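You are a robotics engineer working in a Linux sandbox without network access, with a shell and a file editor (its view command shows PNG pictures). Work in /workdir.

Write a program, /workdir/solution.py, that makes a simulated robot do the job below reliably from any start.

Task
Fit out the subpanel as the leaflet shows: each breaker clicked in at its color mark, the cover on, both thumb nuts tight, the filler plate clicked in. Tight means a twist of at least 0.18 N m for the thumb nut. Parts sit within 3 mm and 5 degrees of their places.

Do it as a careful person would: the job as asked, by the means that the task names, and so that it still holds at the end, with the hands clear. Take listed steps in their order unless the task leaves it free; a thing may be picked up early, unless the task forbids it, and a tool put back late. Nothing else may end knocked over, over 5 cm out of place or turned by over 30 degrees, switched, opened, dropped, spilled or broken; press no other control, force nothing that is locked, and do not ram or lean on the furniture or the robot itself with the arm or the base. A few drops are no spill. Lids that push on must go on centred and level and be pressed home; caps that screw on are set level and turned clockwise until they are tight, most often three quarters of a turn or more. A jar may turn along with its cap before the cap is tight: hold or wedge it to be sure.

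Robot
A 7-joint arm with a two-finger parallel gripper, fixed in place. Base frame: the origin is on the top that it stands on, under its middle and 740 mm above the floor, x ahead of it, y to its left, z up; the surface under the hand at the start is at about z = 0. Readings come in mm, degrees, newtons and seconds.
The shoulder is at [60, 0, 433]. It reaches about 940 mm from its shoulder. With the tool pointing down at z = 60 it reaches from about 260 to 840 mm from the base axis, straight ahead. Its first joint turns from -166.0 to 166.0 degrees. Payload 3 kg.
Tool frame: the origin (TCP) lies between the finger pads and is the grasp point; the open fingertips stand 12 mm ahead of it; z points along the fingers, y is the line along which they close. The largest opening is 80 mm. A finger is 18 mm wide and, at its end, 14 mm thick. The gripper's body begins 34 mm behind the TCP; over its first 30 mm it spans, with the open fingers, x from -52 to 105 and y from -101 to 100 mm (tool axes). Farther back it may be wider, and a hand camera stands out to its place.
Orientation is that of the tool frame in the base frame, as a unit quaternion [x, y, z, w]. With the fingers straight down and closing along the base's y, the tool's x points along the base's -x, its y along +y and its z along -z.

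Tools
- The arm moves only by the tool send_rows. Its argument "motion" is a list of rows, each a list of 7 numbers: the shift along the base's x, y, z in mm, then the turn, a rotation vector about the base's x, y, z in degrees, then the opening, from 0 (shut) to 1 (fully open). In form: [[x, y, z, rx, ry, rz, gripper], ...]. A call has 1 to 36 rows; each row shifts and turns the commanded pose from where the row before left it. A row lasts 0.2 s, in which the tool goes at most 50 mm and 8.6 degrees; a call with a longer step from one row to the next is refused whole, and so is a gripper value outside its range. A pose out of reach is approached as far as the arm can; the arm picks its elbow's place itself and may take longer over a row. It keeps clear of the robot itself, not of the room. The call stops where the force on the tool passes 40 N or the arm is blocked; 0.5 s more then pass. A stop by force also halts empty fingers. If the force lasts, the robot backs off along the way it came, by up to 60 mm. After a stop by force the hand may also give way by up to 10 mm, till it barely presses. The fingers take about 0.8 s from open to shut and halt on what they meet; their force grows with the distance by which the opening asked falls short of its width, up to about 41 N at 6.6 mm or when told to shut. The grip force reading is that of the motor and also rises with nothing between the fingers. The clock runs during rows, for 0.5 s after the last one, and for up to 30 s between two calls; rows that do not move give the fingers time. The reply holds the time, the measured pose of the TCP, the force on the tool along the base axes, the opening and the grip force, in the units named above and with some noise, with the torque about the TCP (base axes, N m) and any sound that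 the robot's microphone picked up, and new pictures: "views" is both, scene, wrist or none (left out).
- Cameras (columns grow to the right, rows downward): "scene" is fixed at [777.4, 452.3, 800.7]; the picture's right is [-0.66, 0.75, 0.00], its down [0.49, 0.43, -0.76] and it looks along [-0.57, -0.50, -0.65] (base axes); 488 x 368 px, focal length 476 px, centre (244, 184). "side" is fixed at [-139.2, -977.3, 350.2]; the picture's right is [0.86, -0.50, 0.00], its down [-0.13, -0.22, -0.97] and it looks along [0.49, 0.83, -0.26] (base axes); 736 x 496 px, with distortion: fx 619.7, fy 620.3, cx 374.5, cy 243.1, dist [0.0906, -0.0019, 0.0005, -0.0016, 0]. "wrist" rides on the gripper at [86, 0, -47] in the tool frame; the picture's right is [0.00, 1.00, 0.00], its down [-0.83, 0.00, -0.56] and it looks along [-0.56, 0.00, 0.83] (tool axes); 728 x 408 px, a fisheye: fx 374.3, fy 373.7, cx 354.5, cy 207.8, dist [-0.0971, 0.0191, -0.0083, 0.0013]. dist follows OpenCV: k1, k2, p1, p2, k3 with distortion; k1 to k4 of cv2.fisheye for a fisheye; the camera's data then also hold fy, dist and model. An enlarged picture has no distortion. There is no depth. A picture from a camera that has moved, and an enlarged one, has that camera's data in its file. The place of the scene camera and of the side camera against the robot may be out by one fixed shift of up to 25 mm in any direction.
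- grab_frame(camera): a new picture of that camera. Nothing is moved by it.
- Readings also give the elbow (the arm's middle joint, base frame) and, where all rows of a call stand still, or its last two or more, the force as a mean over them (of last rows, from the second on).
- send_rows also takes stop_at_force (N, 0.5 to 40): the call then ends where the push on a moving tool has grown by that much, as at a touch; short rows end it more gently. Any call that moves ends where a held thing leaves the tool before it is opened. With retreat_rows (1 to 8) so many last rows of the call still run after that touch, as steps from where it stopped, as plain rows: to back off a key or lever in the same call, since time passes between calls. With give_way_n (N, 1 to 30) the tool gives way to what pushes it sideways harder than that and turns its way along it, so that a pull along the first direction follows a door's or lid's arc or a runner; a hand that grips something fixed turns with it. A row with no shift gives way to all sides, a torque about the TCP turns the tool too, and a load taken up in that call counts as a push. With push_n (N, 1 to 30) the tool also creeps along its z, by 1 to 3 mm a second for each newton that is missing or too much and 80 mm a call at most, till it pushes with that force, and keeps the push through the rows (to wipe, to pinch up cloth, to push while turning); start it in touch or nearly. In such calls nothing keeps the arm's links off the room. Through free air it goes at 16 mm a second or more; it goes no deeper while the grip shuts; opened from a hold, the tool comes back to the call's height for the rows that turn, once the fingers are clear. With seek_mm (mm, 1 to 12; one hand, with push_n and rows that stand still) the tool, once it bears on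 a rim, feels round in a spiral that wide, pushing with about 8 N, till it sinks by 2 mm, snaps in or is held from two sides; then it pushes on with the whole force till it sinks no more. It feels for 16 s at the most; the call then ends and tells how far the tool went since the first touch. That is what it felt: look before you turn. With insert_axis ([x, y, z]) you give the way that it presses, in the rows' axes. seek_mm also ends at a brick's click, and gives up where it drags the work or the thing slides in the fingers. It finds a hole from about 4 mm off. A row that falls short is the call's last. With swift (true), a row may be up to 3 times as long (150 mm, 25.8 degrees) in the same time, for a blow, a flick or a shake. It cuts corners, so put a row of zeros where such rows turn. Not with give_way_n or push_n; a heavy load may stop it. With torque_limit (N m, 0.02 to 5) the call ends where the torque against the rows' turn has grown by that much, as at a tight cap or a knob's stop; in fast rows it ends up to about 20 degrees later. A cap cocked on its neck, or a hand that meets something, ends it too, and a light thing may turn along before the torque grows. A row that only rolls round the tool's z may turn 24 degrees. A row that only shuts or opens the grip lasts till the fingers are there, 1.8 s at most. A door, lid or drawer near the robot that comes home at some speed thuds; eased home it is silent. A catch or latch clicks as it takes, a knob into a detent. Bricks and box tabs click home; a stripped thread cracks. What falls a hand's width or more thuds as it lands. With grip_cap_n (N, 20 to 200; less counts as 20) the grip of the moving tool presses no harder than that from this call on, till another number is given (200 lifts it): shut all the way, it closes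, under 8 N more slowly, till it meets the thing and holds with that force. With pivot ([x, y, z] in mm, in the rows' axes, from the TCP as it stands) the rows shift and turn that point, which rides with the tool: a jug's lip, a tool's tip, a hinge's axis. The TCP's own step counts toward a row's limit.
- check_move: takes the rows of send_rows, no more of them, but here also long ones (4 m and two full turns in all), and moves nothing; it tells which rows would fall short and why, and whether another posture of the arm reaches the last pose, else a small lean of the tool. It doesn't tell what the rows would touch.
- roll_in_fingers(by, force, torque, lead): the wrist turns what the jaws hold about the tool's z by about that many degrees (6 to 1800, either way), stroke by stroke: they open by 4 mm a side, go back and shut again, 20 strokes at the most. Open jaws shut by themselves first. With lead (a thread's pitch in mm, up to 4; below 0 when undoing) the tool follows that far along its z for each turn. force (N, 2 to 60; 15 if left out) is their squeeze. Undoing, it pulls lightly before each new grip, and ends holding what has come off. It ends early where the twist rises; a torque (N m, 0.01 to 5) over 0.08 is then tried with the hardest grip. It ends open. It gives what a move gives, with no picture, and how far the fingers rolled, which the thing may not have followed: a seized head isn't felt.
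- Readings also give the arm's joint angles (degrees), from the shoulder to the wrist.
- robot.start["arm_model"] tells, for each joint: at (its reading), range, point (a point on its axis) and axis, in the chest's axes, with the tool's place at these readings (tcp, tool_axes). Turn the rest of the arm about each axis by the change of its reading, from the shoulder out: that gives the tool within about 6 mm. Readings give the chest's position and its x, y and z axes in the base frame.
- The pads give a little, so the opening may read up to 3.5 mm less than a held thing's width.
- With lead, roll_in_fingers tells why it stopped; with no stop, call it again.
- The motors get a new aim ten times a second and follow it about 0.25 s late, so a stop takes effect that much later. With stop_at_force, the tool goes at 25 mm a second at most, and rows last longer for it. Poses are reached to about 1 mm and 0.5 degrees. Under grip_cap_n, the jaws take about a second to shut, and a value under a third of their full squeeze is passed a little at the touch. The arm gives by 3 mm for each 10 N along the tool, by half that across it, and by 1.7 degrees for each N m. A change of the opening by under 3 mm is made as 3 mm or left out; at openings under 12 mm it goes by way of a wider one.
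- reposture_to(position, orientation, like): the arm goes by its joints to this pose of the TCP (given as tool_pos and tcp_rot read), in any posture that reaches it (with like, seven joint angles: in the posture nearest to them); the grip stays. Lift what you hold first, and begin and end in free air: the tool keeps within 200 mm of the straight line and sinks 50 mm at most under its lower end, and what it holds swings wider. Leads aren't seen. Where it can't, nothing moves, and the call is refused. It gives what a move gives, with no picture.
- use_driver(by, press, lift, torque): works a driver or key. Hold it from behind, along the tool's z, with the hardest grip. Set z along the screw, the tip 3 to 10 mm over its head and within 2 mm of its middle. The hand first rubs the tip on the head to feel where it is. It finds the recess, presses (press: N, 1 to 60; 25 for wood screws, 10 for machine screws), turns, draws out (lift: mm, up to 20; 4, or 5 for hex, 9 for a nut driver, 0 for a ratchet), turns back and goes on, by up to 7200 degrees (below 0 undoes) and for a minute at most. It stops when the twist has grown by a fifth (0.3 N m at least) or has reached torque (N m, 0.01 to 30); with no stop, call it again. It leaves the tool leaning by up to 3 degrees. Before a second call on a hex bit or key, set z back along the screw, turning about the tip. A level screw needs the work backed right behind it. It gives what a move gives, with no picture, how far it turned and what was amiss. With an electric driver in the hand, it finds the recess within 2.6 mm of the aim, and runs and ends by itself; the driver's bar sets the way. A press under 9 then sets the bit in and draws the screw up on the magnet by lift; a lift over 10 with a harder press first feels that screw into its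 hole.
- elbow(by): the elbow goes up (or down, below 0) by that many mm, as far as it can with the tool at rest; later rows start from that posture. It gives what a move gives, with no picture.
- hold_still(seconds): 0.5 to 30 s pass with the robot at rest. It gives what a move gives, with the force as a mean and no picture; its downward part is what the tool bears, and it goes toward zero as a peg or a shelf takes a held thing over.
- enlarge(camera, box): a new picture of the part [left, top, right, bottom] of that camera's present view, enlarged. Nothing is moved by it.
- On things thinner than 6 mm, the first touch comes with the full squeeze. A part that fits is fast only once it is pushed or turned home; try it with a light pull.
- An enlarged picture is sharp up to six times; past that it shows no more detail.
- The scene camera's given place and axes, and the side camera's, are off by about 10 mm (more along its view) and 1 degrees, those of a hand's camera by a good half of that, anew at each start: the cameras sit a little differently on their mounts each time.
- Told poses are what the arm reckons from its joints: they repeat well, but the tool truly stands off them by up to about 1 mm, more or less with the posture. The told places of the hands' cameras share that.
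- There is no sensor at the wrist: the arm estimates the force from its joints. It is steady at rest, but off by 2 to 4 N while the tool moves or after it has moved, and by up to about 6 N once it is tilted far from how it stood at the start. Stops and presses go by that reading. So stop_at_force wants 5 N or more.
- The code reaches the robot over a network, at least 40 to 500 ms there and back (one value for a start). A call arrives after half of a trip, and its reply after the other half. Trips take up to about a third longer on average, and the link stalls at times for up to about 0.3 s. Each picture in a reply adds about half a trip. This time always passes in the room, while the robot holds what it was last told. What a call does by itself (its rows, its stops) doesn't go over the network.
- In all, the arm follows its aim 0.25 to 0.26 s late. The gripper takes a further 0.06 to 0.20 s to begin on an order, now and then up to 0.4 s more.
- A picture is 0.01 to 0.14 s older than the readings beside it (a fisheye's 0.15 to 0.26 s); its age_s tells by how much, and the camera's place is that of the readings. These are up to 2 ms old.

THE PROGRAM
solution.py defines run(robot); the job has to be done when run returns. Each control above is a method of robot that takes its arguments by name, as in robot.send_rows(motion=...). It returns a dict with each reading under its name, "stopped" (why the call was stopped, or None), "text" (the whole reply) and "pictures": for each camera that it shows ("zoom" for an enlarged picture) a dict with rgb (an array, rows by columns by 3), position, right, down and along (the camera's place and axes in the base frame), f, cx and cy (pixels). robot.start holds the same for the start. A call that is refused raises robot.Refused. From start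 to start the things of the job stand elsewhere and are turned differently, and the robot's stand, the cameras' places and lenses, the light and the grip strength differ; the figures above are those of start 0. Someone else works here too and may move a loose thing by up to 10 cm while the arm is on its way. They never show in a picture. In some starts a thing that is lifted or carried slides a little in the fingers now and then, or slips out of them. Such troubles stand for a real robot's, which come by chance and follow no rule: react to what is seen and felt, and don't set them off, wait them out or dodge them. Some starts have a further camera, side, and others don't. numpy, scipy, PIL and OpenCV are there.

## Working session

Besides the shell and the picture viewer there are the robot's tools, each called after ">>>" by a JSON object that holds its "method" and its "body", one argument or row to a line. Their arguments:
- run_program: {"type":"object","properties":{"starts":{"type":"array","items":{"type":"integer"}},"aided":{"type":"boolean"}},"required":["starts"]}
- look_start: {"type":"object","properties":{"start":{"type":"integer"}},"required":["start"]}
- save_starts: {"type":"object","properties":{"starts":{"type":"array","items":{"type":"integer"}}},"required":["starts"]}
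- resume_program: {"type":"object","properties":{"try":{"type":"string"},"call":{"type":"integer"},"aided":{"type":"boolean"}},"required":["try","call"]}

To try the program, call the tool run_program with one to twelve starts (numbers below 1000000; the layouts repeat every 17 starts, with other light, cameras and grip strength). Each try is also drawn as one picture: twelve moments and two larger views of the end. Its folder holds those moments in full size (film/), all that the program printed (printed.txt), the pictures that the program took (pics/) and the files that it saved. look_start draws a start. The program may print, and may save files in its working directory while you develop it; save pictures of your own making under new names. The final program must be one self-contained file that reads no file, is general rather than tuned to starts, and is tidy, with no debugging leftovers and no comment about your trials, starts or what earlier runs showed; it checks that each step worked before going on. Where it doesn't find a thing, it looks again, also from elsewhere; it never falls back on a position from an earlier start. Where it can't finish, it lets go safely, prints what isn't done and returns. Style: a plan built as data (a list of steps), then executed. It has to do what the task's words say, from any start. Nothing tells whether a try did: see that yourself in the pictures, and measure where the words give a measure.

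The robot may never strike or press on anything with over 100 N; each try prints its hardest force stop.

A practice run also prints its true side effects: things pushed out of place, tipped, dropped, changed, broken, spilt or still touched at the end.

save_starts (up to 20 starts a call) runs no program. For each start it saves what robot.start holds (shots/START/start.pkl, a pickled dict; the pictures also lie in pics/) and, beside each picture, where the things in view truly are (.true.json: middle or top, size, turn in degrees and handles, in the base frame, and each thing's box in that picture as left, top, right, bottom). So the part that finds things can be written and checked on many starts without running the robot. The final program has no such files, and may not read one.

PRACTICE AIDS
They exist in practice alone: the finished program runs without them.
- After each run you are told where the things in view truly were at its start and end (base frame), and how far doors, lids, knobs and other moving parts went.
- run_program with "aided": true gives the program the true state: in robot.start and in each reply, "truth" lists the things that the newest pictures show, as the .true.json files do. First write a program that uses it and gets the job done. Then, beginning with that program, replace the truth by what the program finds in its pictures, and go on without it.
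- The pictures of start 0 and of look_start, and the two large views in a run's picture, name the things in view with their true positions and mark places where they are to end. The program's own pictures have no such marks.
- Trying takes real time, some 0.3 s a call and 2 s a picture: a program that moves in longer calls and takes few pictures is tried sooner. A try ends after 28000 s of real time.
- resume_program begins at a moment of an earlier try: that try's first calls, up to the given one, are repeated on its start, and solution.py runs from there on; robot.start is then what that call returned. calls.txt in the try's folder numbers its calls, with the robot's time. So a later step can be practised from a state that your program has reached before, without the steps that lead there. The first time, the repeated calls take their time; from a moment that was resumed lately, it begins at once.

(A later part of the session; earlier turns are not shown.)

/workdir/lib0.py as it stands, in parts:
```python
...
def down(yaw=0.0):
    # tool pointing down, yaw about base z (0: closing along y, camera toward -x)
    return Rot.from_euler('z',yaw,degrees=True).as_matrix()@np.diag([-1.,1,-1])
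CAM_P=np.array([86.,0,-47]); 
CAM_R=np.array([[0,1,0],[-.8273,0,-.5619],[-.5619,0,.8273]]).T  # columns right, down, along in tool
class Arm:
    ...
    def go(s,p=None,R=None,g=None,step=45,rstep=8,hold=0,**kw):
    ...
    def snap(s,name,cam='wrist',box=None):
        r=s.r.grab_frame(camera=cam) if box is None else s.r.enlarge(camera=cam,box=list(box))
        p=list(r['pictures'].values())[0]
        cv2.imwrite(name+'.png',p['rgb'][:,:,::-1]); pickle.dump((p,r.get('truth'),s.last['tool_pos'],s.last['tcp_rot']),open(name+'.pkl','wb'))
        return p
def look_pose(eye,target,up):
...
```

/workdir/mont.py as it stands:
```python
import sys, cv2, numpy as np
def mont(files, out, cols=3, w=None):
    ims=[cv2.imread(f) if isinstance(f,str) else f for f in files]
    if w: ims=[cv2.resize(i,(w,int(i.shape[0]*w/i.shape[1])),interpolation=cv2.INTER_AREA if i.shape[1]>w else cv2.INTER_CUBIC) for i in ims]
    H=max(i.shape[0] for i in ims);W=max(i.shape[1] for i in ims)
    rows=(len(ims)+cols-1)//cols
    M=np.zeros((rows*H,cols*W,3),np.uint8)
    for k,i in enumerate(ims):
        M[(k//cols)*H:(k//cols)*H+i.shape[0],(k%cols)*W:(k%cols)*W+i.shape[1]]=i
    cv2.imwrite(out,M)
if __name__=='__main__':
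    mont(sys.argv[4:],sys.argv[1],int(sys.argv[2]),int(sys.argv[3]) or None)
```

```bash
cd /workdir; cat > truth.py <<'E'
import json,pickle,sys,glob
def things(s):
    T={}
    for f in glob.glob(f'shots/{s}/pics/000_*.true.json'):
        for t in json.load(open(f))['things']:
            if 'yaw' not in t: continue
            T[(t['name'],tuple(t['centre']))]=t
    return T
if __name__=='__main__':
  for s in map(int,sys.argv[1:]):
    d=pickle.load(open(f'shots/{s}/start.pkl','rb'))
    w=d['pictures']['wrist']
    print(s,s%17,d['tool_pos'],d['pictures']['scene']['position'], list(d['pictures']), w['f'],w['cx'],w['cy'],w['dist'])
    print('   ','; '.join(f"{k[0][:7] if k[0][:3]!='sub' else k[0]} {[int(x) for x in k[1]]} y{t['yaw']:.0f} t{t['tilt']}" for k,t in sorted(things(s).items())))
E
python3 truth.py 0 17 34 4 21 38 1000 1001 1002 999999;  python3 mont.py v/a.png 4 0 shots/{0,17,34,4,21,38,1000,1001}/pics/000_scene.png
```

```text
0 0 [200.1, -442.0, 303.9] [777.4 452.3 800.7] ['scene', 'wrist', 'side'] 374.3 354.5 207.8 [-0.0971  0.0191 -0.0083  0.0013]
    double  [411, -265, 37] y-87 t0; fifteen [137, -273, 37] y-75 t0; fifteen [493, -396, 12] y-10 t90; filler  [233, -579, 13] y115 t0; ground  [183, -428, 37] y-80 t0; subpanel cover [279, 275, 13] y-91 t0; thumb n [127, -514, 8] y18 t0; thumb n [377, -587, 8] y95 t0; twenty- [247, -337, 12] y-93 t90; twenty- [375, -375, 12] y164 t90
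17 0 [232.7, -494.8, 313.9] [789.  404.2 831.3] ['scene', 'wrist', 'side'] 374.3 354.5 207.8 [-0.0971  0.0191 -0.0083  0.0013]
    double  [411, -265, 37] y-87 t0; fifteen [137, -273, 37] y-75 t0; fifteen [493, -396, 12] y-10 t90; filler  [233, -579, 13] y115 t0; ground  [183, -428, 37] y-80 t0; subpanel cover [279, 275, 13] y-91 t0; thumb n [127, -514, 8] y18 t0; thumb n [377, -587, 8] y95 t0; twenty- [247, -337, 12] y-93 t90; twenty- [375, -375, 12] y164 t90
34 0 [152.9, -488.0, 342.9] [767.3 249.  944.2] ['scene', 'wrist', 'side'] 374.3 354.5 207.8 [-0.0971  0.0191 -0.0083  0.0013]
    double  [411, -265, 37] y-87 t0; fifteen [137, -273, 37] y-75 t0; fifteen [493, -396, 12] y-10 t90; filler  [233, -579, 13] y115 t0; ground  [183, -428, 37] y-80 t0; subpanel cover [279, 275, 13] y-91 t0; thumb n [127, -514, 8] y18 t0; thumb n [377, -587, 8] y95 t0; twenty- [247, -337, 12] y-93 t90; twenty- [375, -375, 12] y164 t90
4 4 [451.5, 68.9, 301.9] [ -387.2 -1117.   1232.3] ['scene', 'wrist', 'side'] 374.3 354.5 207.8 [-0.0971  0.0191 -0.0083  0.0013]
    double  [442, -59, 25] y-51 t90; fifteen [199, -81, 12] y-159 t90; fifteen [350, -257, 12] y-130 t90; filler  [430, -274, 13] y179 t0; ground  [239, -247, 12] y120 t90; subpanel cover [235, 509, 13] y-77 t0; subpanel leaflet [608, 147, 133] y-91 t0; thumb n [120, -252, 8] y161 t0; thumb n [215, -380, 8] y157 t0; twenty- [320, -132, 12] y102 t90; twenty- [490, -173, 12] y-105 t90
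21 4 [477.2, -86.4, 302.8] [ -632.1 -1119.6  1022.7] ['scene', 'wrist', 'side'] 374.3 354.5 207.8 [-0.0971  0.0191 -0.0083  0.0013]
    double  [442, -59, 25] y-51 t90; fifteen [199, -81, 12] y-159 t90; fifteen [350, -257, 12] y-130 t90; filler  [430, -274, 13] y179 t0; ground  [239, -247, 12] y120 t90; subpanel cover [235, 509, 13] y-77 t0; subpanel leaflet [608, 147, 133] y-91 t0; thumb n [120, -251, 8] y161 t0; thumb n [215, -380, 8] y157 t0; twenty- [320, -131, 12] y102 t90; twenty- [490, -173, 12] y-105 t90
38 4 [473.3, -104.6, 298.1] [-190.  -557.1  758.3] ['scene', 'wrist', 'side'] 374.3 354.5 207.8 [-0.0971  0.0191 -0.0083  0.0013]
    double  [442, -59, 25] y-51 t90; fifteen [199, -81, 12] y-159 t90; fifteen [350, -257, 12] y-130 t90; filler  [430, -274, 13] y179 t0; ground  [239, -247, 12] y120 t90; subpanel cover [235, 509, 13] y-77 t0; subpanel leaflet [608, 147, 133] y-91 t0; thumb n [120, -251, 8] y161 t0; thumb n [215, -380, 8] y157 t0; twenty- [320, -131, 12] y102 t90; twenty- [490, -173, 12] y-105 t90
1000 14 [357.3, -231.8, 330.3] [1153.6 -333.7  707.8] ['scene', 'wrist', 'side'] 374.3 354.5 207.8 [-0.0971  0.0191 -0.0083  0.0013]
    double  [546, -143, 25] y-132 t90; fifteen [439, -433, 12] y-129 t90; fifteen [719, -141, 12] y38 t90; filler  [741, -38, 13] y-95 t0; ground  [564, -380, 12] y-140 t90; subpanel cover [12, -299, 13] y-12 t0; subpanel leaflet [460, 83, 133] y6 t0; thumb n [726, -431, 8] y-86 t0; thumb n [745, -339, 8] y138 t0; twenty- [623, -264, 12] y19 t90; twenty- [634, -162, 12] y-44 t90
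1001 15 [248.6, 322.7, 319.1] [ 900.4 -349.   797.5] ['scene', 'wrist', 'side'] 374.3 354.5 207.8 [-0.0971  0.0191 -0.0083  0.0013]
    double  [568, 358, 25] y-78 t90; fifteen [521, 86, 12] y-45 t90; fifteen [701, 407, 37] y13 t0; filler  [839, 217, 13] y139 t0; ground  [734, 125, 12] y176 t90; subpanel cover [16, 302, 13] y7 t0; subpanel leaflet [443, 548, 133] y2 t0; thumb n [747, 288, 8] y103 t0; thumb n [831, 126, 8] y96 t0; twenty- [624, 151, 38] y19 t0; twenty- [677, 249, 38] y-18 t0
1002 16 [391.9, -294.5, 349.7] [  -35.  -1030.7   773.1] ['scene', 'wrist', 'side'] 374.3 354.5 207.8 [-0.0971  0.0191 -0.0083  0.0013]
    double  [388, -462, 25] y57 t90; fifteen [272, -495, 12] y16 t90; fifteen [281, -677, 12] y-54 t90; filler  [397, -606, 13] y-173 t0; ground  [161, -632, 12] y-27 t90; subpanel cover [256, 104, 13] y-98 t0; subpanel leaflet [591, -297, 133] y-87 t0; thumb n [96, -775, 8] y138 t0; thumb n [236, -583, 8] y53 t0; twenty- [60, -414, 12] y102 t90; twenty- [314, -594, 38] y-107 t0
999999 8 [429.3, -186.0, 375.5] [-296.5 -783.3  834.7] ['scene', 'wrist', 'side'] 374.3 354.5 207.8 [-0.0971  0.0191 -0.0083  0.0013]
    double  [405, -362, 25] y-109 t90; fifteen [112, -300, 12] y-118 t90; fifteen [498, -567, 12] y-86 t90; filler  [394, -689, 13] y54 t0; ground  [183, -551, 12] y-92 t90; subpanel cover [279, 216, 13] y-119 t0; subpanel leaflet [594, -93, 133] y-93 t0; thumb n [194, -681, 8] y88 t0; thumb n [299, -593, 8] y-81 t0; twenty- [139, -419, 12] y-73 t90; twenty- [353, -506, 12] y105 t90
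```

View /workdir/v/a.png

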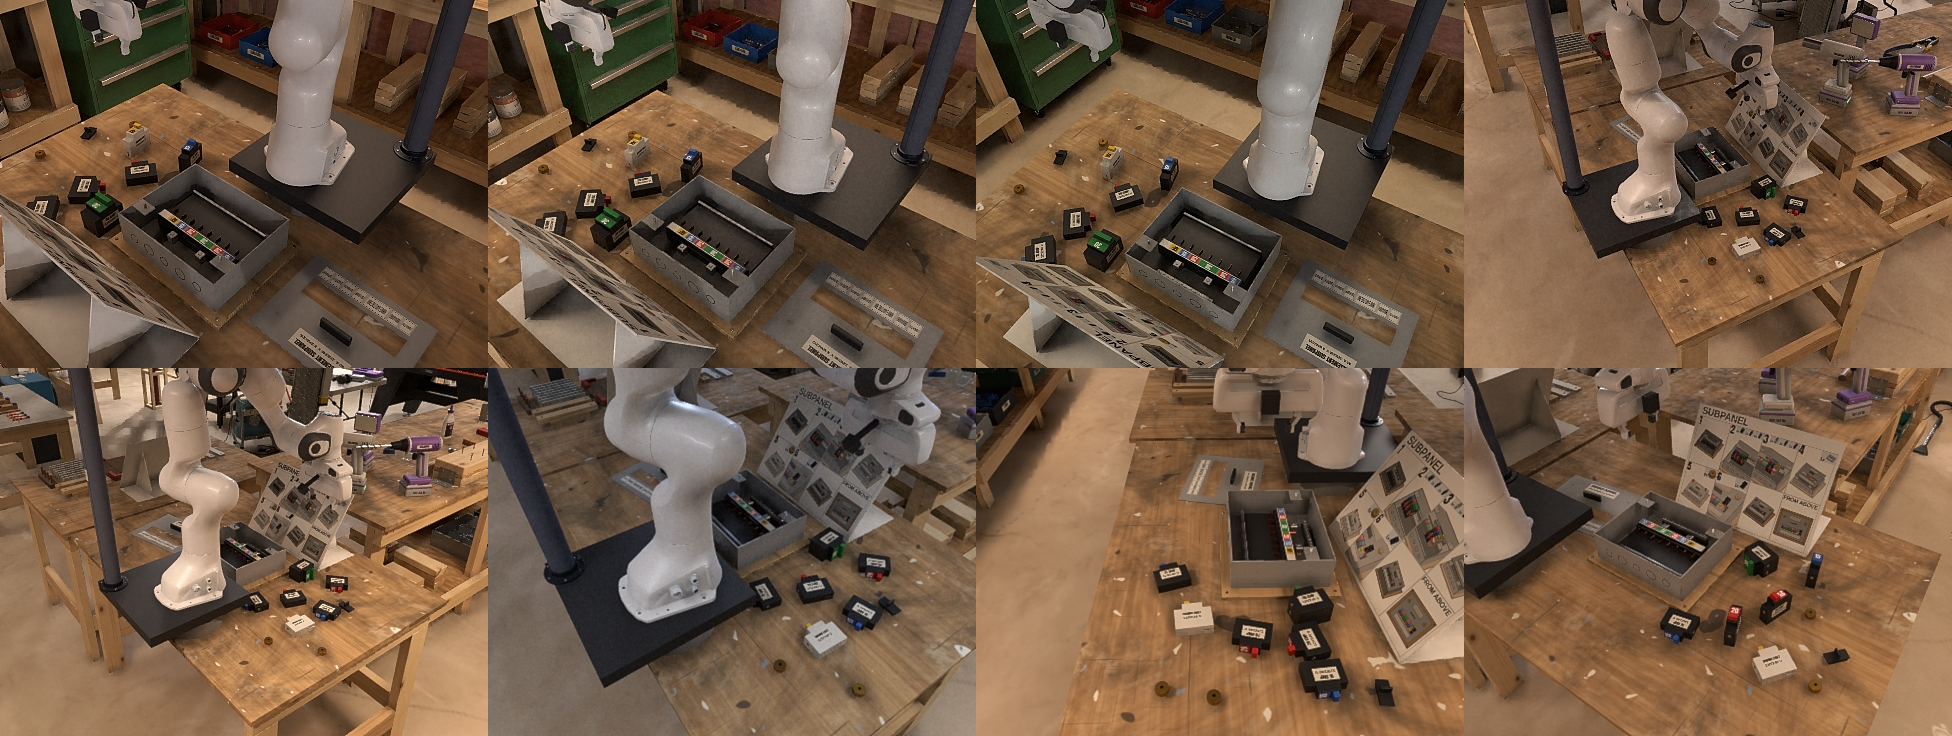

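```bash
cd /workdir; cat lib0.py > solution.py; cat >> solution.py <<'E'
FULL=[150,4,560,404]
def view(a,name,eye,target,up,boxes=((252,106,456,310),),safe=None):
    p,R=look_pose(np.array(eye,float),target,up)
    if safe:
        a.go([a.p[0],a.p[1],max(a.p[2],safe)]); a.go([p[0],p[1],max(p[2],safe)],R)
    a.go(p,R,hold=4)
    print(name,a.last['tool_pos'],np.round(p),a.last['joint angles'])
    for i,b in enumerate(boxes): a.snap(f'{name}_{i}',box=b)
def run(robot):
    a=Arm(robot)
    a.go([350,-150,330]); 
    k=0
    for yaw in [0,60,120,-60,-120]:
        R=down(yaw); tgt=np.array([320,-50,50.])
        al=R@CAM_R[:,2]; eye=tgt-al*330
        a.go(eye-R@CAM_P,R,hold=4); print(a.last['tool_pos'],a.last['joint angles'])
        a.snap(f'pan{k}',box=FULL); k+=1
    a.go([350,-50,300],down(0))
    view(a,'panT',[320,-50,300],[320,-50,0],[-1,0,0],[FULL,(180,30,360,210),(350,30,530,210),(180,200,360,380),(350,200,530,380)])
    view(a,'panB',[380,-50,260],[260,-50,20],[-1,0,0],[FULL,(252,106,456,310)])
    a.go([350,-50,300],down(0))
    view(a,'panF',[230,-50,260],[330,-50,30],[0,0,-1],[FULL,(252,106,456,310)])
    a.go([350,-50,300],down(0))
    a.go([350,-50,300],down(90))
    view(a,'panS',[300,-230,220],[300,20,30],[0,0,-1],[FULL,(252,106,456,310)])
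    a.go([350,-50,300],down(0))
    view(a,'covT',[279,275,280],[279,275,0],[-1,0,0],[FULL,(180,30,360,210),(350,30,530,210),(180,200,360,380),(350,200,530,380)],safe=280)
    a.go([330,275,280],down(90))
    view(a,'covS',[320,100,200],[320,275,0],[0,0,-1],[FULL,(252,106,456,310)],safe=250)
    a.go([350,200,300],down(0)); a.go([350,-150,300]); a.go([250,-430,300])
    G=[183,-428,37]
    view(a,'gfT',[183,-428,250],G,[-1,0,0])
    a.go([250,-430,260],down(0))
    view(a,'gfA',[20,-428,190],G,[0,0,-1],safe=240)
    a.go([250,-430,260],down(0))
    view(a,'gfB',[183,-600,150],G,[0,0,-1],safe=240)
    a.go([250,-430,260],down(0))
    view(a,'gfC',[183,-260,210],G,[0,0,-1],safe=260)
    a.go([250,-430,260],down(0))
    G=[247,-337,12]
    view(a,'l20T',[247,-337,230],G,[-1,0,0])
    G=[375,-375,12]
    view(a,'l20bT',[375,-375,230],G,[-1,0,0])
    view(a,'l20bA',[240,-420,200],G,[0,0,-1],safe=240)
    G=[233,-579,10]
    a.go([250,-500,260],down(0))
    view(a,'filT',[233,-579,170],G,[-1,0,0],[(292,146,416,270)])
    view(a,'filA',[100,-579,110],G,[0,0,-1],[(292,146,416,270)],safe=200)
    view(a,'filB',[233,-710,110],G,[0,0,-1],[(292,146,416,270)],safe=200)
    G=[377,-587,8]
    view(a,'nutA',[290,-587,130],G,[0,0,-1],[(312,166,396,250)],safe=200)
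    a.go([300,-500,300],down(0))
E
```

```text
(no output)
```

>>> {"method": "run_program", "body": {
  "starts": [0]
}}

```text
start 0: the program ran to its end; ended at 125 s after 90 calls; force stops 0; side effects: none; picture: runs/005_start0/film.png
truly, at the start (base frame, mm): subpanel cover middle [279.0, 275.0, 13.0], turned -91.0 degrees; fifteen-amp breaker middle [137.0, -273.0, 37.0], turned -75.0 degrees; twenty-amp breaker middle [247.0, -337.0, 12.0], turned -93.0 degrees; double breaker middle [411.0, -265.0, 37.0], turned -87.0 degrees; twenty-amp breaker middle [375.0, -375.0, 12.0], turned 164.0 degrees; fifteen-amp breaker middle [493.0, -396.0, 12.0], turned -10.0 degrees; ground fault breaker middle [183.0, -428.0, 37.0], turned -80.0 degrees; thumb nut middle [127.0, -514.0, 8.0], turned 18.0 degrees; thumb nut middle [377.0, -587.0, 8.0], turned 95.0 degrees; filler plate middle [233.0, -579.0, 13.0], turned 115.0 degrees
truly, at the end (base frame, mm): subpanel cover middle [279.0, 275.0, 13.0], turned -91.0 degrees; fifteen-amp breaker middle [137.0, -273.0, 37.0], turned -75.0 degrees; twenty-amp breaker middle [247.0, -337.0, 12.0], turned -93.0 degrees; double breaker middle [411.0, -265.0, 37.0], turned -87.0 degrees; twenty-amp breaker middle [375.0, -375.0, 12.0], turned 164.0 degrees; fifteen-amp breaker middle [493.0, -396.0, 12.0], turned -10.0 degrees; ground fault breaker middle [183.0, -428.0, 37.0], turned -80.0 degrees; thumb nut middle [127.0, -514.0, 8.0], turned 18.0 degrees; thumb nut middle [377.0, -587.0, 8.0], turned 95.0 degrees; filler plate middle [233.0, -579.0, 13.0], turned 115.0 degrees
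0.6, 173.8, 71.6, 100.7, -74.6]
[332.2, -184.9, 302.7] [-99.6, -67.6, 71.5, 160.9, 65.1, 74.6, -140.6]
[431.3, -184.1, 302.4] [-105.7, -54.5, 79.6, 146.8, 60.9, 66.0, -189.4]
[331.8, -11.8, 301.9] [-61.0, -84.4, 69.6, 169.7, 68.9, 87.9, 8.6]
[431.5, -12.0, 301.9] [-79.7, -80.6, 77.0, 152.7, 74.4, 87.5, 67.1]
panT [426.0, -97.5, 239.3] [365. -50. 213.] [-111.4, -60.0, 97.8, 132.5, 43.0, 85.8, -49.9]
STOP clock: 28.2
tool_pos: [444.5, -96.1, 197.9]
tcp_rot: [-0.001, 0.881, 0.003, -0.474]
force: [0.7, 0.4, 1.3]
moment: [-0.03, -0.12, 0.16]
finger_gap: 80.0
grasp_force: 0.0
joint angles: [-128.0, -67.2, 112.4, 112.5, 33.2, 101.1, -45.5]
elbow: [307.1, 192.1, 525.9]
joints allow a turn about the tool's z of: [180.0, -190.0]
the forearm leant on something, up to 27 N
chest position: [-0.1, -0.1, 432.8]
chest axes: [[1.0, 0.0, 0.0002], [0.0, 1.0, 0.0], [-0.0002, 0.0, 1.0]]
stops so far: 1
stopped in row 5: the arm was blocked (forearm on something outside); the commanded pose is now the measured one
panB [444.5, -96.1, 197.9] [381. -50. 162.] [-128.0, -67.2, 112.4, 112.5, 33.2, 101.1, -45.5]
panF [305.1, -49.6, 197.6] [306. -50. 198.] [-74.3, -56.1, 89.1, 169.5, 71.3, 62.3, -56.3]
panS [299.7, -133.1, 202.4] [ 300. -134.  203.] [-82.9, -14.8, 55.0, 168.7, 47.1, 39.7, -162.1]
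covT [323.7, 275.0, 191.8] [324. 275. 193.] [-65.4, -57.4, 102.7, 135.0, 66.4, 93.0, -10.5]
covS [319.4, 191.5, 164.0] [320. 191. 164.] [-13.6, 7.2, 48.2, 170.6, 9.5, 0.7, -65.3]
gfT [226.9, -428.6, 162.3] [ 228. -428.  163.] [-58.2, 24.1, -2.0, 130.4, -38.4, 51.0, -29.0]
gfA [113.0, -428.1, 162.2] [ 114. -428.  163.] [-84.0, 15.2, 2.0, 147.7, 38.1, 19.3, -118.6]
gfB [181.9, -502.4, 138.9] [ 183. -503.  140.] [-78.5, 33.6, 0.9, 115.5, 5.3, 52.6, -171.8]
gfC [182.6, -353.5, 177.3] [ 183. -353.  179.] [-68.8, 7.6, -10.2, 162.2, -43.5, 0.9, 54.4]
l20T [290.6, -337.3, 141.6] [ 292. -337.  143.] [-69.4, 25.5, 20.9, 134.7, -42.9, 55.4, -13.0]
l20bT [418.9, -375.3, 142.1] [ 420. -375.  143.] [-61.1, 39.7, 22.9, 109.2, -38.5, 68.9, -13.9]
l20bA [323.2, -392.2, 156.3] [ 324. -392.  157.] [-83.5, 22.1, 23.2, 141.5, -19.1, 18.6, -62.1]
filT [276.8, -579.4, 82.0] [ 278. -579.   83.] [-67.3, 53.7, 6.1, 90.4, -41.3, 61.4, -34.6]
filA [195.3, -579.7, 92.6] [ 197. -579.   93.] [-107.6, 46.6, 26.9, 115.4, -1.7, 20.6, -86.7]
filB [231.4, -614.0, 91.4] [ 233. -614.   93.] [-103.3, 61.5, 35.0, 84.6, -30.4, 62.7, -149.8]
nutA [376.0, -587.9, 84.6] [ 377. -587.   85.] [-77.8, 53.3, 17.1, 94.8, -22.7, 34.9, -48.8]
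```

```bash
cd /workdir; R=runs/005_start0; head -c 500 $R/printed.txt; python3 mont.py v/a.png 3 600 $R/{gfT_0,gfA_0,gfB_0,gfC_0,l20T_0,l20bT_0,l20bA_0,filT_0,filA_0}.png;  python3 mont.py v/b.png 3 600 $R/{filB_0,nutA_0,covT_0,covS_0,panF_0,panS_0,panB_0,panT_0,pan1}.png
```

```text
[282.6, -98.4, 302.2] [-80.5, -98.7, 70.6, 173.8, 71.6, 100.7, -74.6]
[332.2, -184.9, 302.7] [-99.6, -67.6, 71.5, 160.9, 65.1, 74.6, -140.6]
[431.3, -184.1, 302.4] [-105.7, -54.5, 79.6, 146.8, 60.9, 66.0, -189.4]
[331.8, -11.8, 301.9] [-61.0, -84.4, 69.6, 169.7, 68.9, 87.9, 8.6]
[431.5, -12.0, 301.9] [-79.7, -80.6, 77.0, 152.7, 74.4, 87.5, 67.1]
panT [426.0, -97.5, 239.3] [365. -50. 213.] [-111.4, -60.0, 97.8, 132.5, 43.0, 85.8, -49.9]
STOP clock: 28.2
tool_pos: [444.5, -96.1, 197.9]
tcp_rot: [-
```

View /workdir/v/a.png

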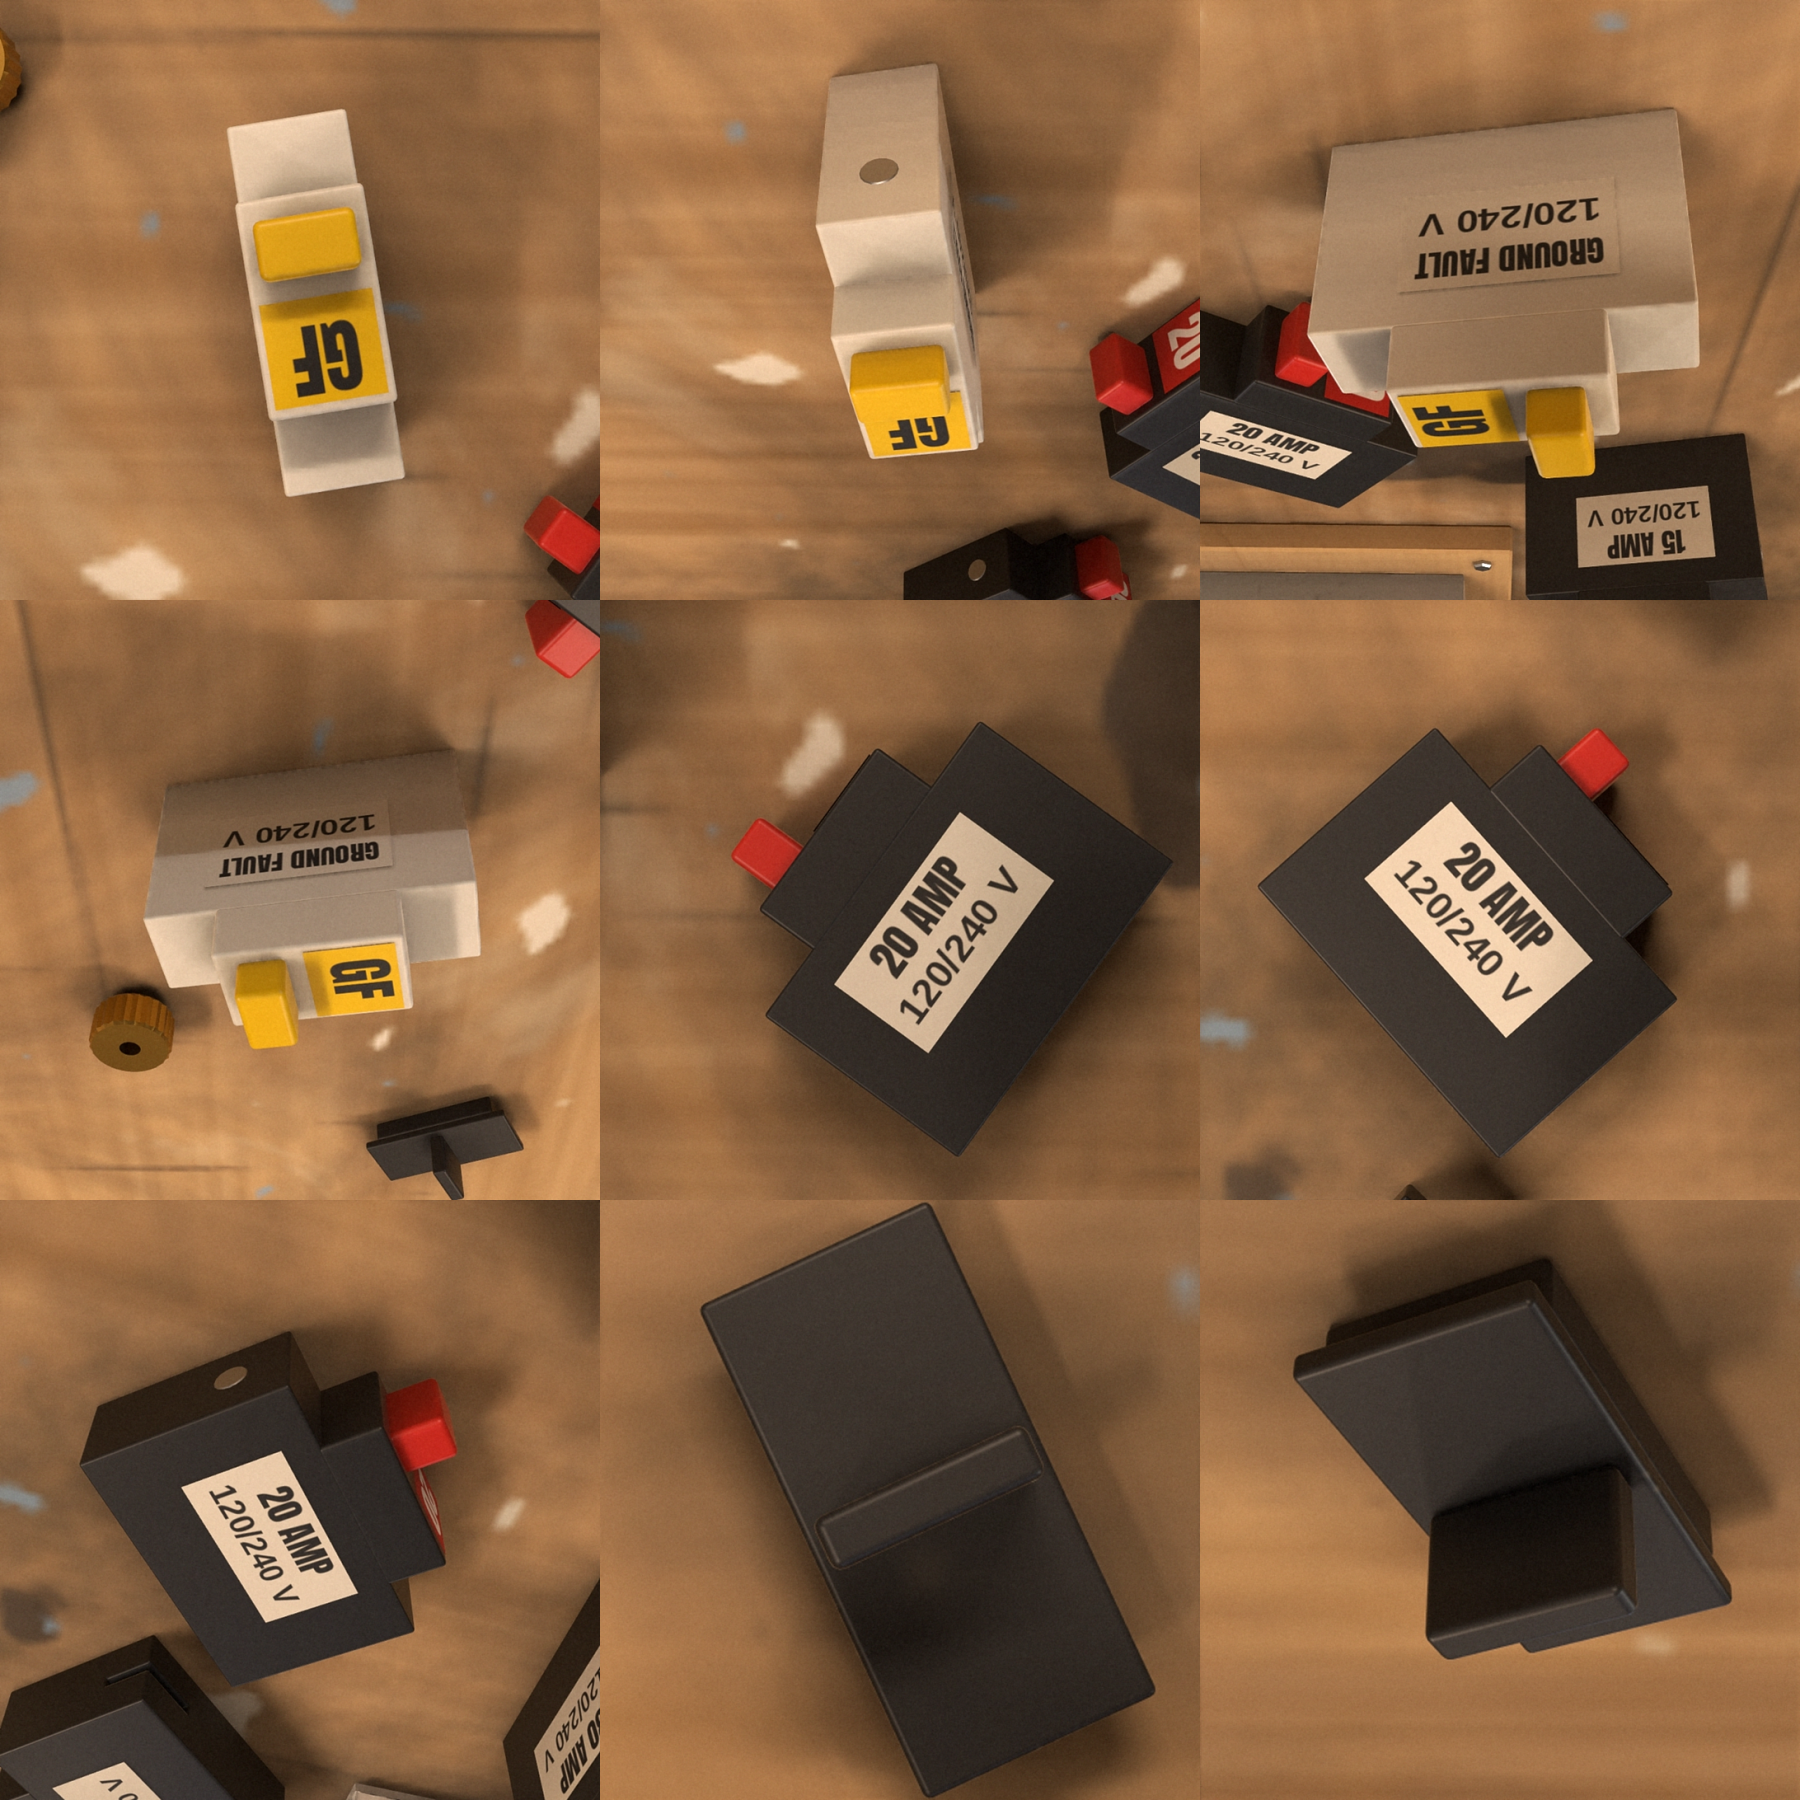

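View /workdir/v/b.png

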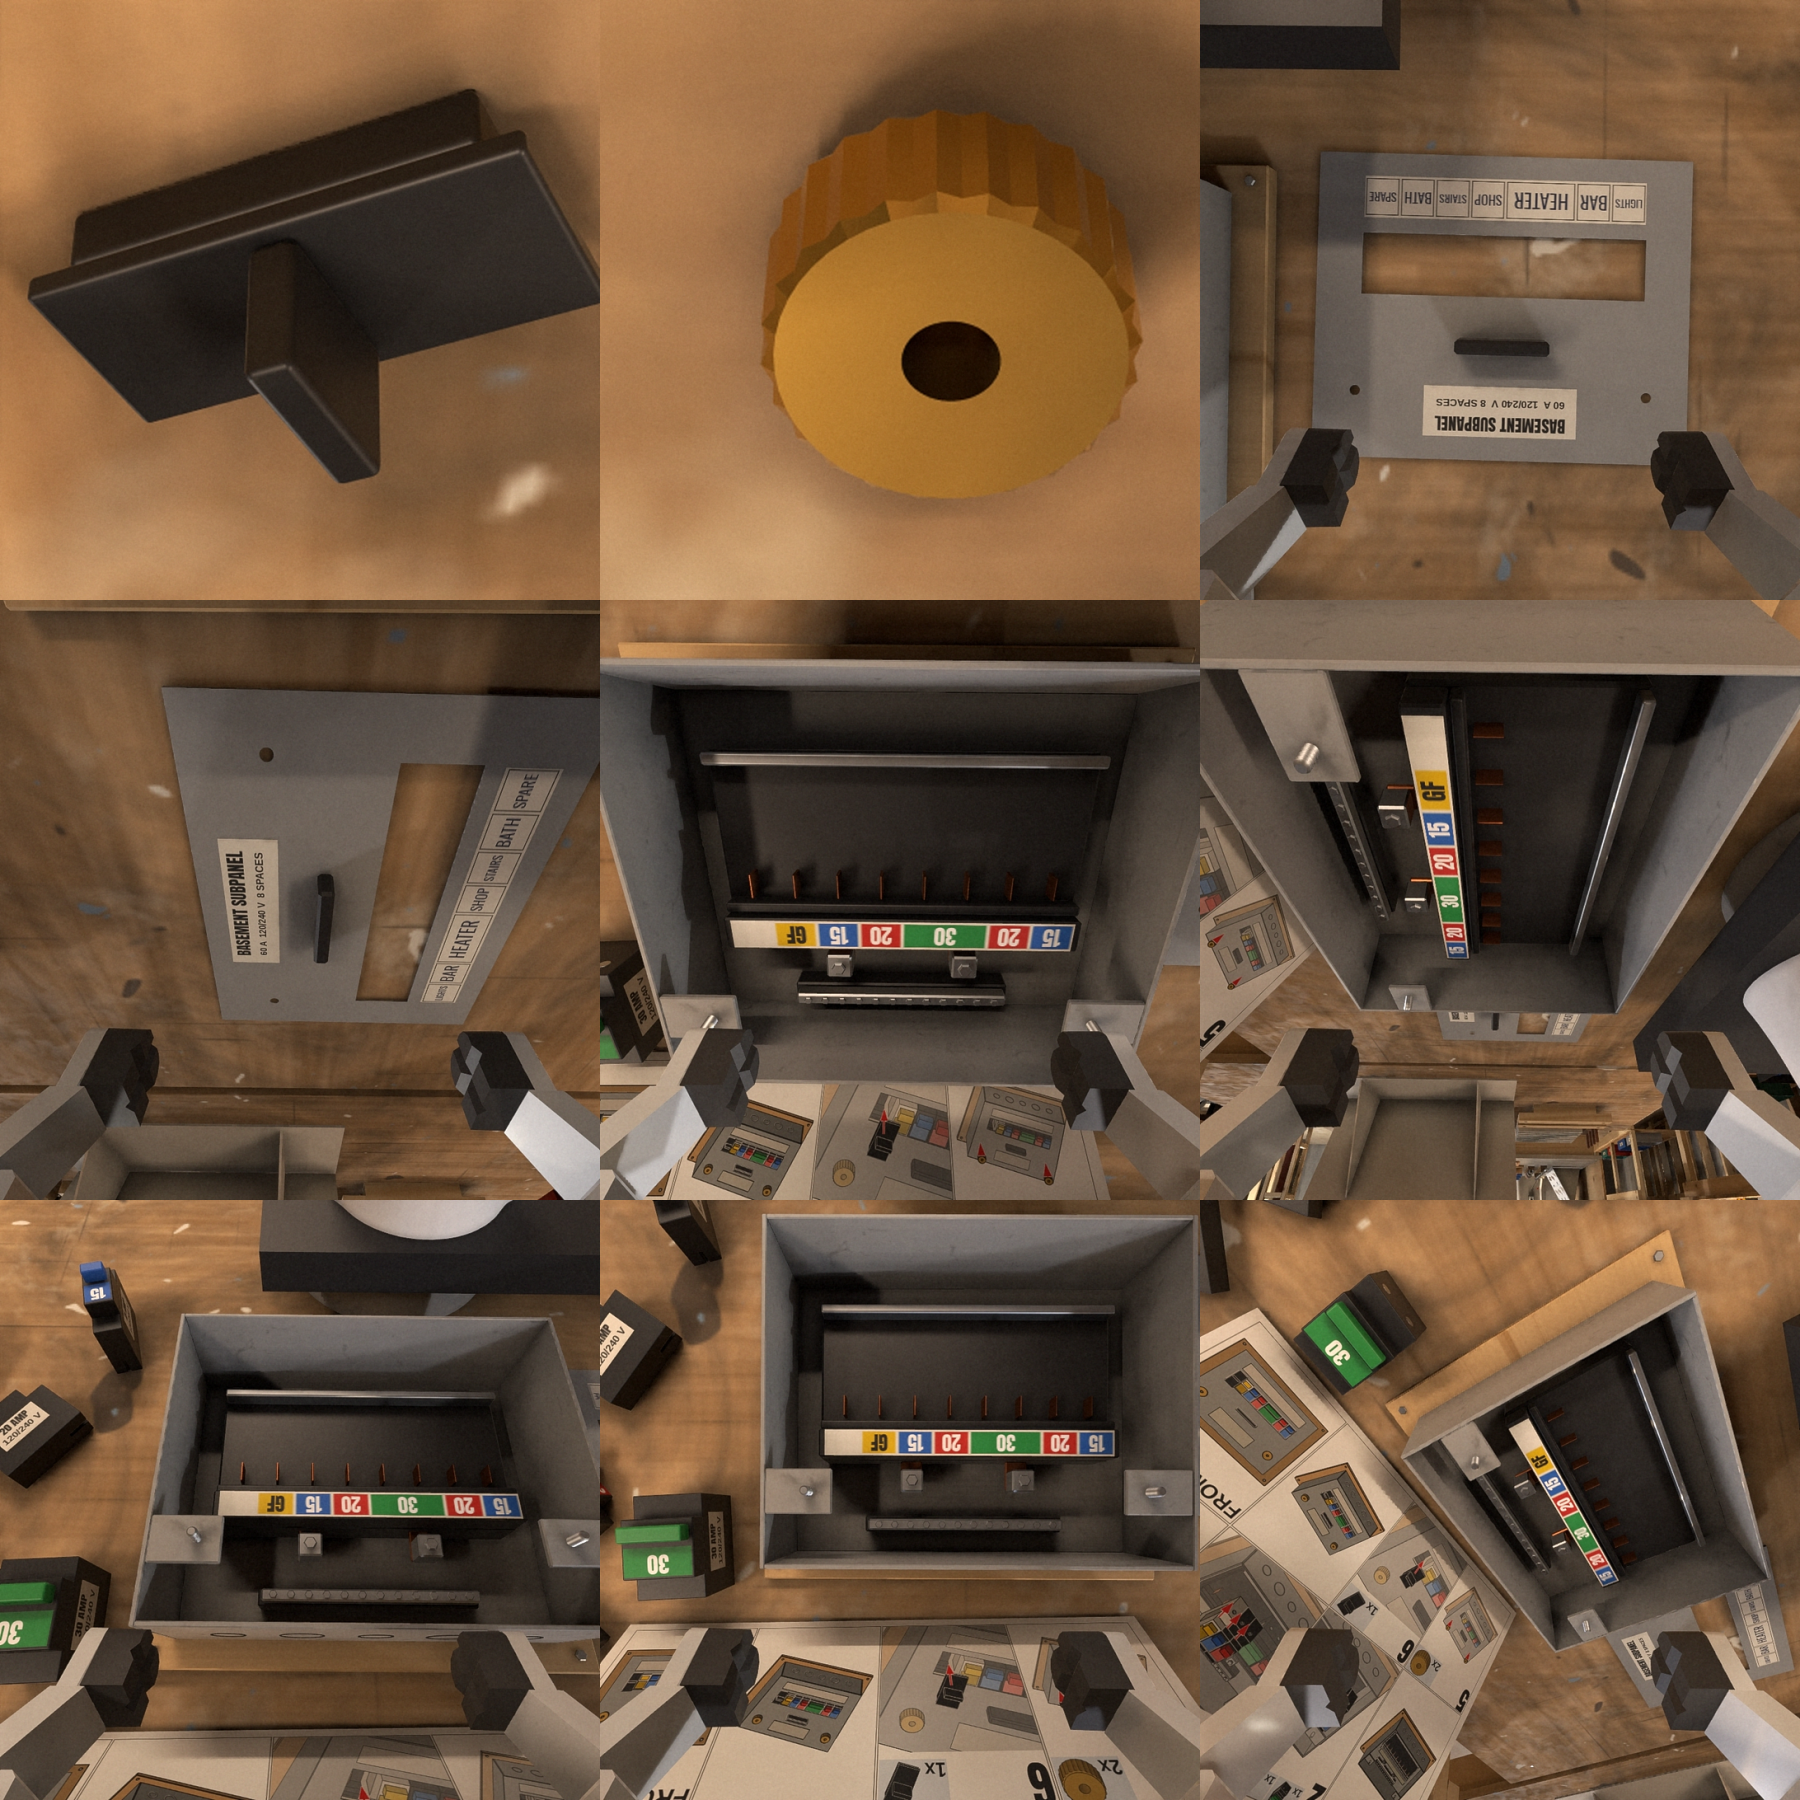

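```bash
cd /workdir; cat > ba.py <<'E'
import numpy as np, cv2, pickle, glob, os, itertools
from scipy.spatial.transform import Rotation as Rot
from scipy.optimize import least_squares
def load(f):
    p=pickle.load(open(f,'rb'))[0]
    C=np.array([p['right'],p['down'],p['along']]).T
    U,_,V=np.linalg.svd(C); 
    return dict(rgb=p['rgb'],C=U@V,pos=np.array(p['position']),f=p['f'],cx=p['cx'],cy=p['cy'])
def cam(v,x):
    return v['pos']+v['C']@x[:3], v['C']@Rot.from_rotvec(x[3:6],degrees=True).as_matrix()
def rays(v,uv,x):
    o,C=cam(v,x); uv=np.atleast_2d(uv)
    d=np.c_[(uv[:,0]-v['cx'])/v['f'],(uv[:,1]-v['cy'])/v['f'],np.ones(len(uv))]@C.T
    return o,d/np.linalg.norm(d,axis=1)[:,None]
def proj(v,P,x):
    o,C=cam(v,x); q=(np.atleast_2d(P)-o)@C
    return np.c_[v['cx']+v['f']*q[:,0]/q[:,2],v['cy']+v['f']*q[:,1]/q[:,2]]
if __name__=='__main__':
    R='runs/005_start0/'
    names=['pan0','pan1','pan2','pan3','pan4','panT_0','panB_0','panF_0','panS_0','covT_0','covS_0']
    V={n:load(R+n+'.pkl') for n in names}
    sift=cv2.SIFT_create(contrastThreshold=0.01,enable_precise_upscale=True)
    for v in V.values():
        k,d=sift.detectAndCompute(cv2.cvtColor(v['rgb'],cv2.COLOR_RGB2GRAY),None); v['k']=np.array([a.pt for a in k]); v['d']=d
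    bf=cv2.BFMatcher(); M=[]
    def gap(a,b,ua,ub,x):
        oa,da=rays(V[a],ua,x); ob,db=rays(V[b],ub,x)
        n=np.cross(da,db); s=np.linalg.norm(n,axis=1); n/=s[:,None]
        ta=np.einsum('ij,ij->i',np.cross(ob-oa,db),n)/s
        return n@(ob-oa),ta
    for a,b in itertools.combinations(names,2):
        m=[p[0] for p in bf.knnMatch(V[a]['d'],V[b]['d'],k=2) if p[0].distance<.7*p[1].distance]
        if len(m)<10: continue
        ua=V[a]['k'][[i.queryIdx for i in m]]; ub=V[b]['k'][[i.trainIdx for i in m]]
        g,t=gap(a,b,ua,ub,np.zeros(6)); ok=(abs(g)<15)&(t>160)&(t<600)
        if ok.sum()>10: M.append((a,b,ua[ok],ub[ok]))
    x=np.zeros(6)
    for fs in (3,1,.3):
        r=least_squares(lambda x:np.concatenate([gap(*m,x)[0] for m in M]),x,loss='cauchy',f_scale=fs); x=r.x
        print(x.round(2),np.median(abs(r.fun)),len(r.fun))
    for m in M: g=gap(*m,x)[0]; print(m[0],m[1],len(g),np.median(g).round(2),np.median(abs(g)).round(2))
    np.save('x0.npy',x)
E
python3 ba.py
```

```text
[-0.64  1.43 -6.79  0.22 -0.37 -0.36] 0.4071942393672511 2192
[-0.37  1.34 -7.53  0.2  -0.42 -0.27] 0.37223285045049725 2192
[-0.14  1.33 -7.91  0.2  -0.46 -0.23] 0.35928603259134434 2192
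pan0 pan1 188 -0.04 0.28
pan0 pan2 60 -0.44 0.6
pan0 pan3 156 -0.28 0.35
pan0 pan4 51 -0.3 0.31
pan0 panT_0 113 -0.9 0.91
pan0 panB_0 46 -0.91 0.94
pan0 panF_0 109 0.25 0.38
pan0 panS_0 38 -0.11 0.36
pan1 pan2 107 -0.03 0.3
pan1 pan3 99 0.08 0.31
pan1 pan4 32 0.35 0.47
pan1 panT_0 85 0.06 0.32
pan1 panB_0 32 -0.33 0.51
pan1 panF_0 40 -0.07 0.32
pan1 panS_0 55 0.04 0.13
pan2 pan3 21 0.09 0.63
pan2 pan4 19 0.06 0.4
pan2 panT_0 50 0.21 0.52
pan2 panB_0 38 -0.22 0.47
pan2 panF_0 13 0.06 0.16
pan3 pan4 88 0.2 0.34
pan3 panT_0 93 -0.25 0.43
pan3 panB_0 35 -0.17 0.44
pan3 panF_0 80 -0.02 0.27
pan3 panS_0 39 0.84 1.17
pan4 panT_0 36 0.29 0.57
pan4 panB_0 39 0.56 0.66
pan4 panF_0 32 0.2 0.29
pan4 panS_0 13 0.33 0.37
panT_0 panB_0 110 0.0 0.16
panT_0 panF_0 75 -0.33 0.38
panT_0 panS_0 36 0.06 0.14
panB_0 panF_0 39 -0.22 0.25
panB_0 panS_0 17 -0.4 0.4
panF_0 panS_0 27 0.3 0.6
covT_0 covS_0 81 -0.05 0.19
```

```bash
cd /workdir; cat > crop.py <<'E'
import sys,cv2,numpy as np
def grid(f,box=None,s=1,gamma=1.0,step=50):
    im=cv2.imread(f) if isinstance(f,str) else f
    if box is None: box=(0,0,im.shape[1],im.shape[0])
    x0,y0,x1,y1=box
    im=im[y0:y1,x0:x1]; im=(255*(im/255.)**gamma).astype(np.uint8)
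    im=cv2.resize(im,None,fx=s,fy=s,interpolation=cv2.INTER_CUBIC)
    for x in range((x0//step+1)*step,x1,step):
        X=int((x-x0+.5)*s); cv2.line(im,(X,0),(X,8),(0,255,0),1); cv2.putText(im,str(x),(X-12,20),0,.4,(0,255,0),1)
        for y in range((y0//step+1)*step,y1,step):
            cv2.circle(im,(X,int((y-y0+.5)*s)),1,(0,255,0),-1)
    for y in range((y0//step+1)*step,y1,step):
        Y=int((y-y0+.5)*s); cv2.line(im,(0,Y),(8,Y),(0,255,0),1); cv2.putText(im,str(y),(10,Y+4),0,.4,(0,255,0),1)
    return im
E
python3 - <<'E'
from crop import *; from mont import mont
R='runs/005_start0/'
mont([grid(R+n+'.png',gamma=.6) for n in ['panT_0','panF_0','panS_0','panS_1']],'v/a.png',2)
E
```

```text
(no output)
```

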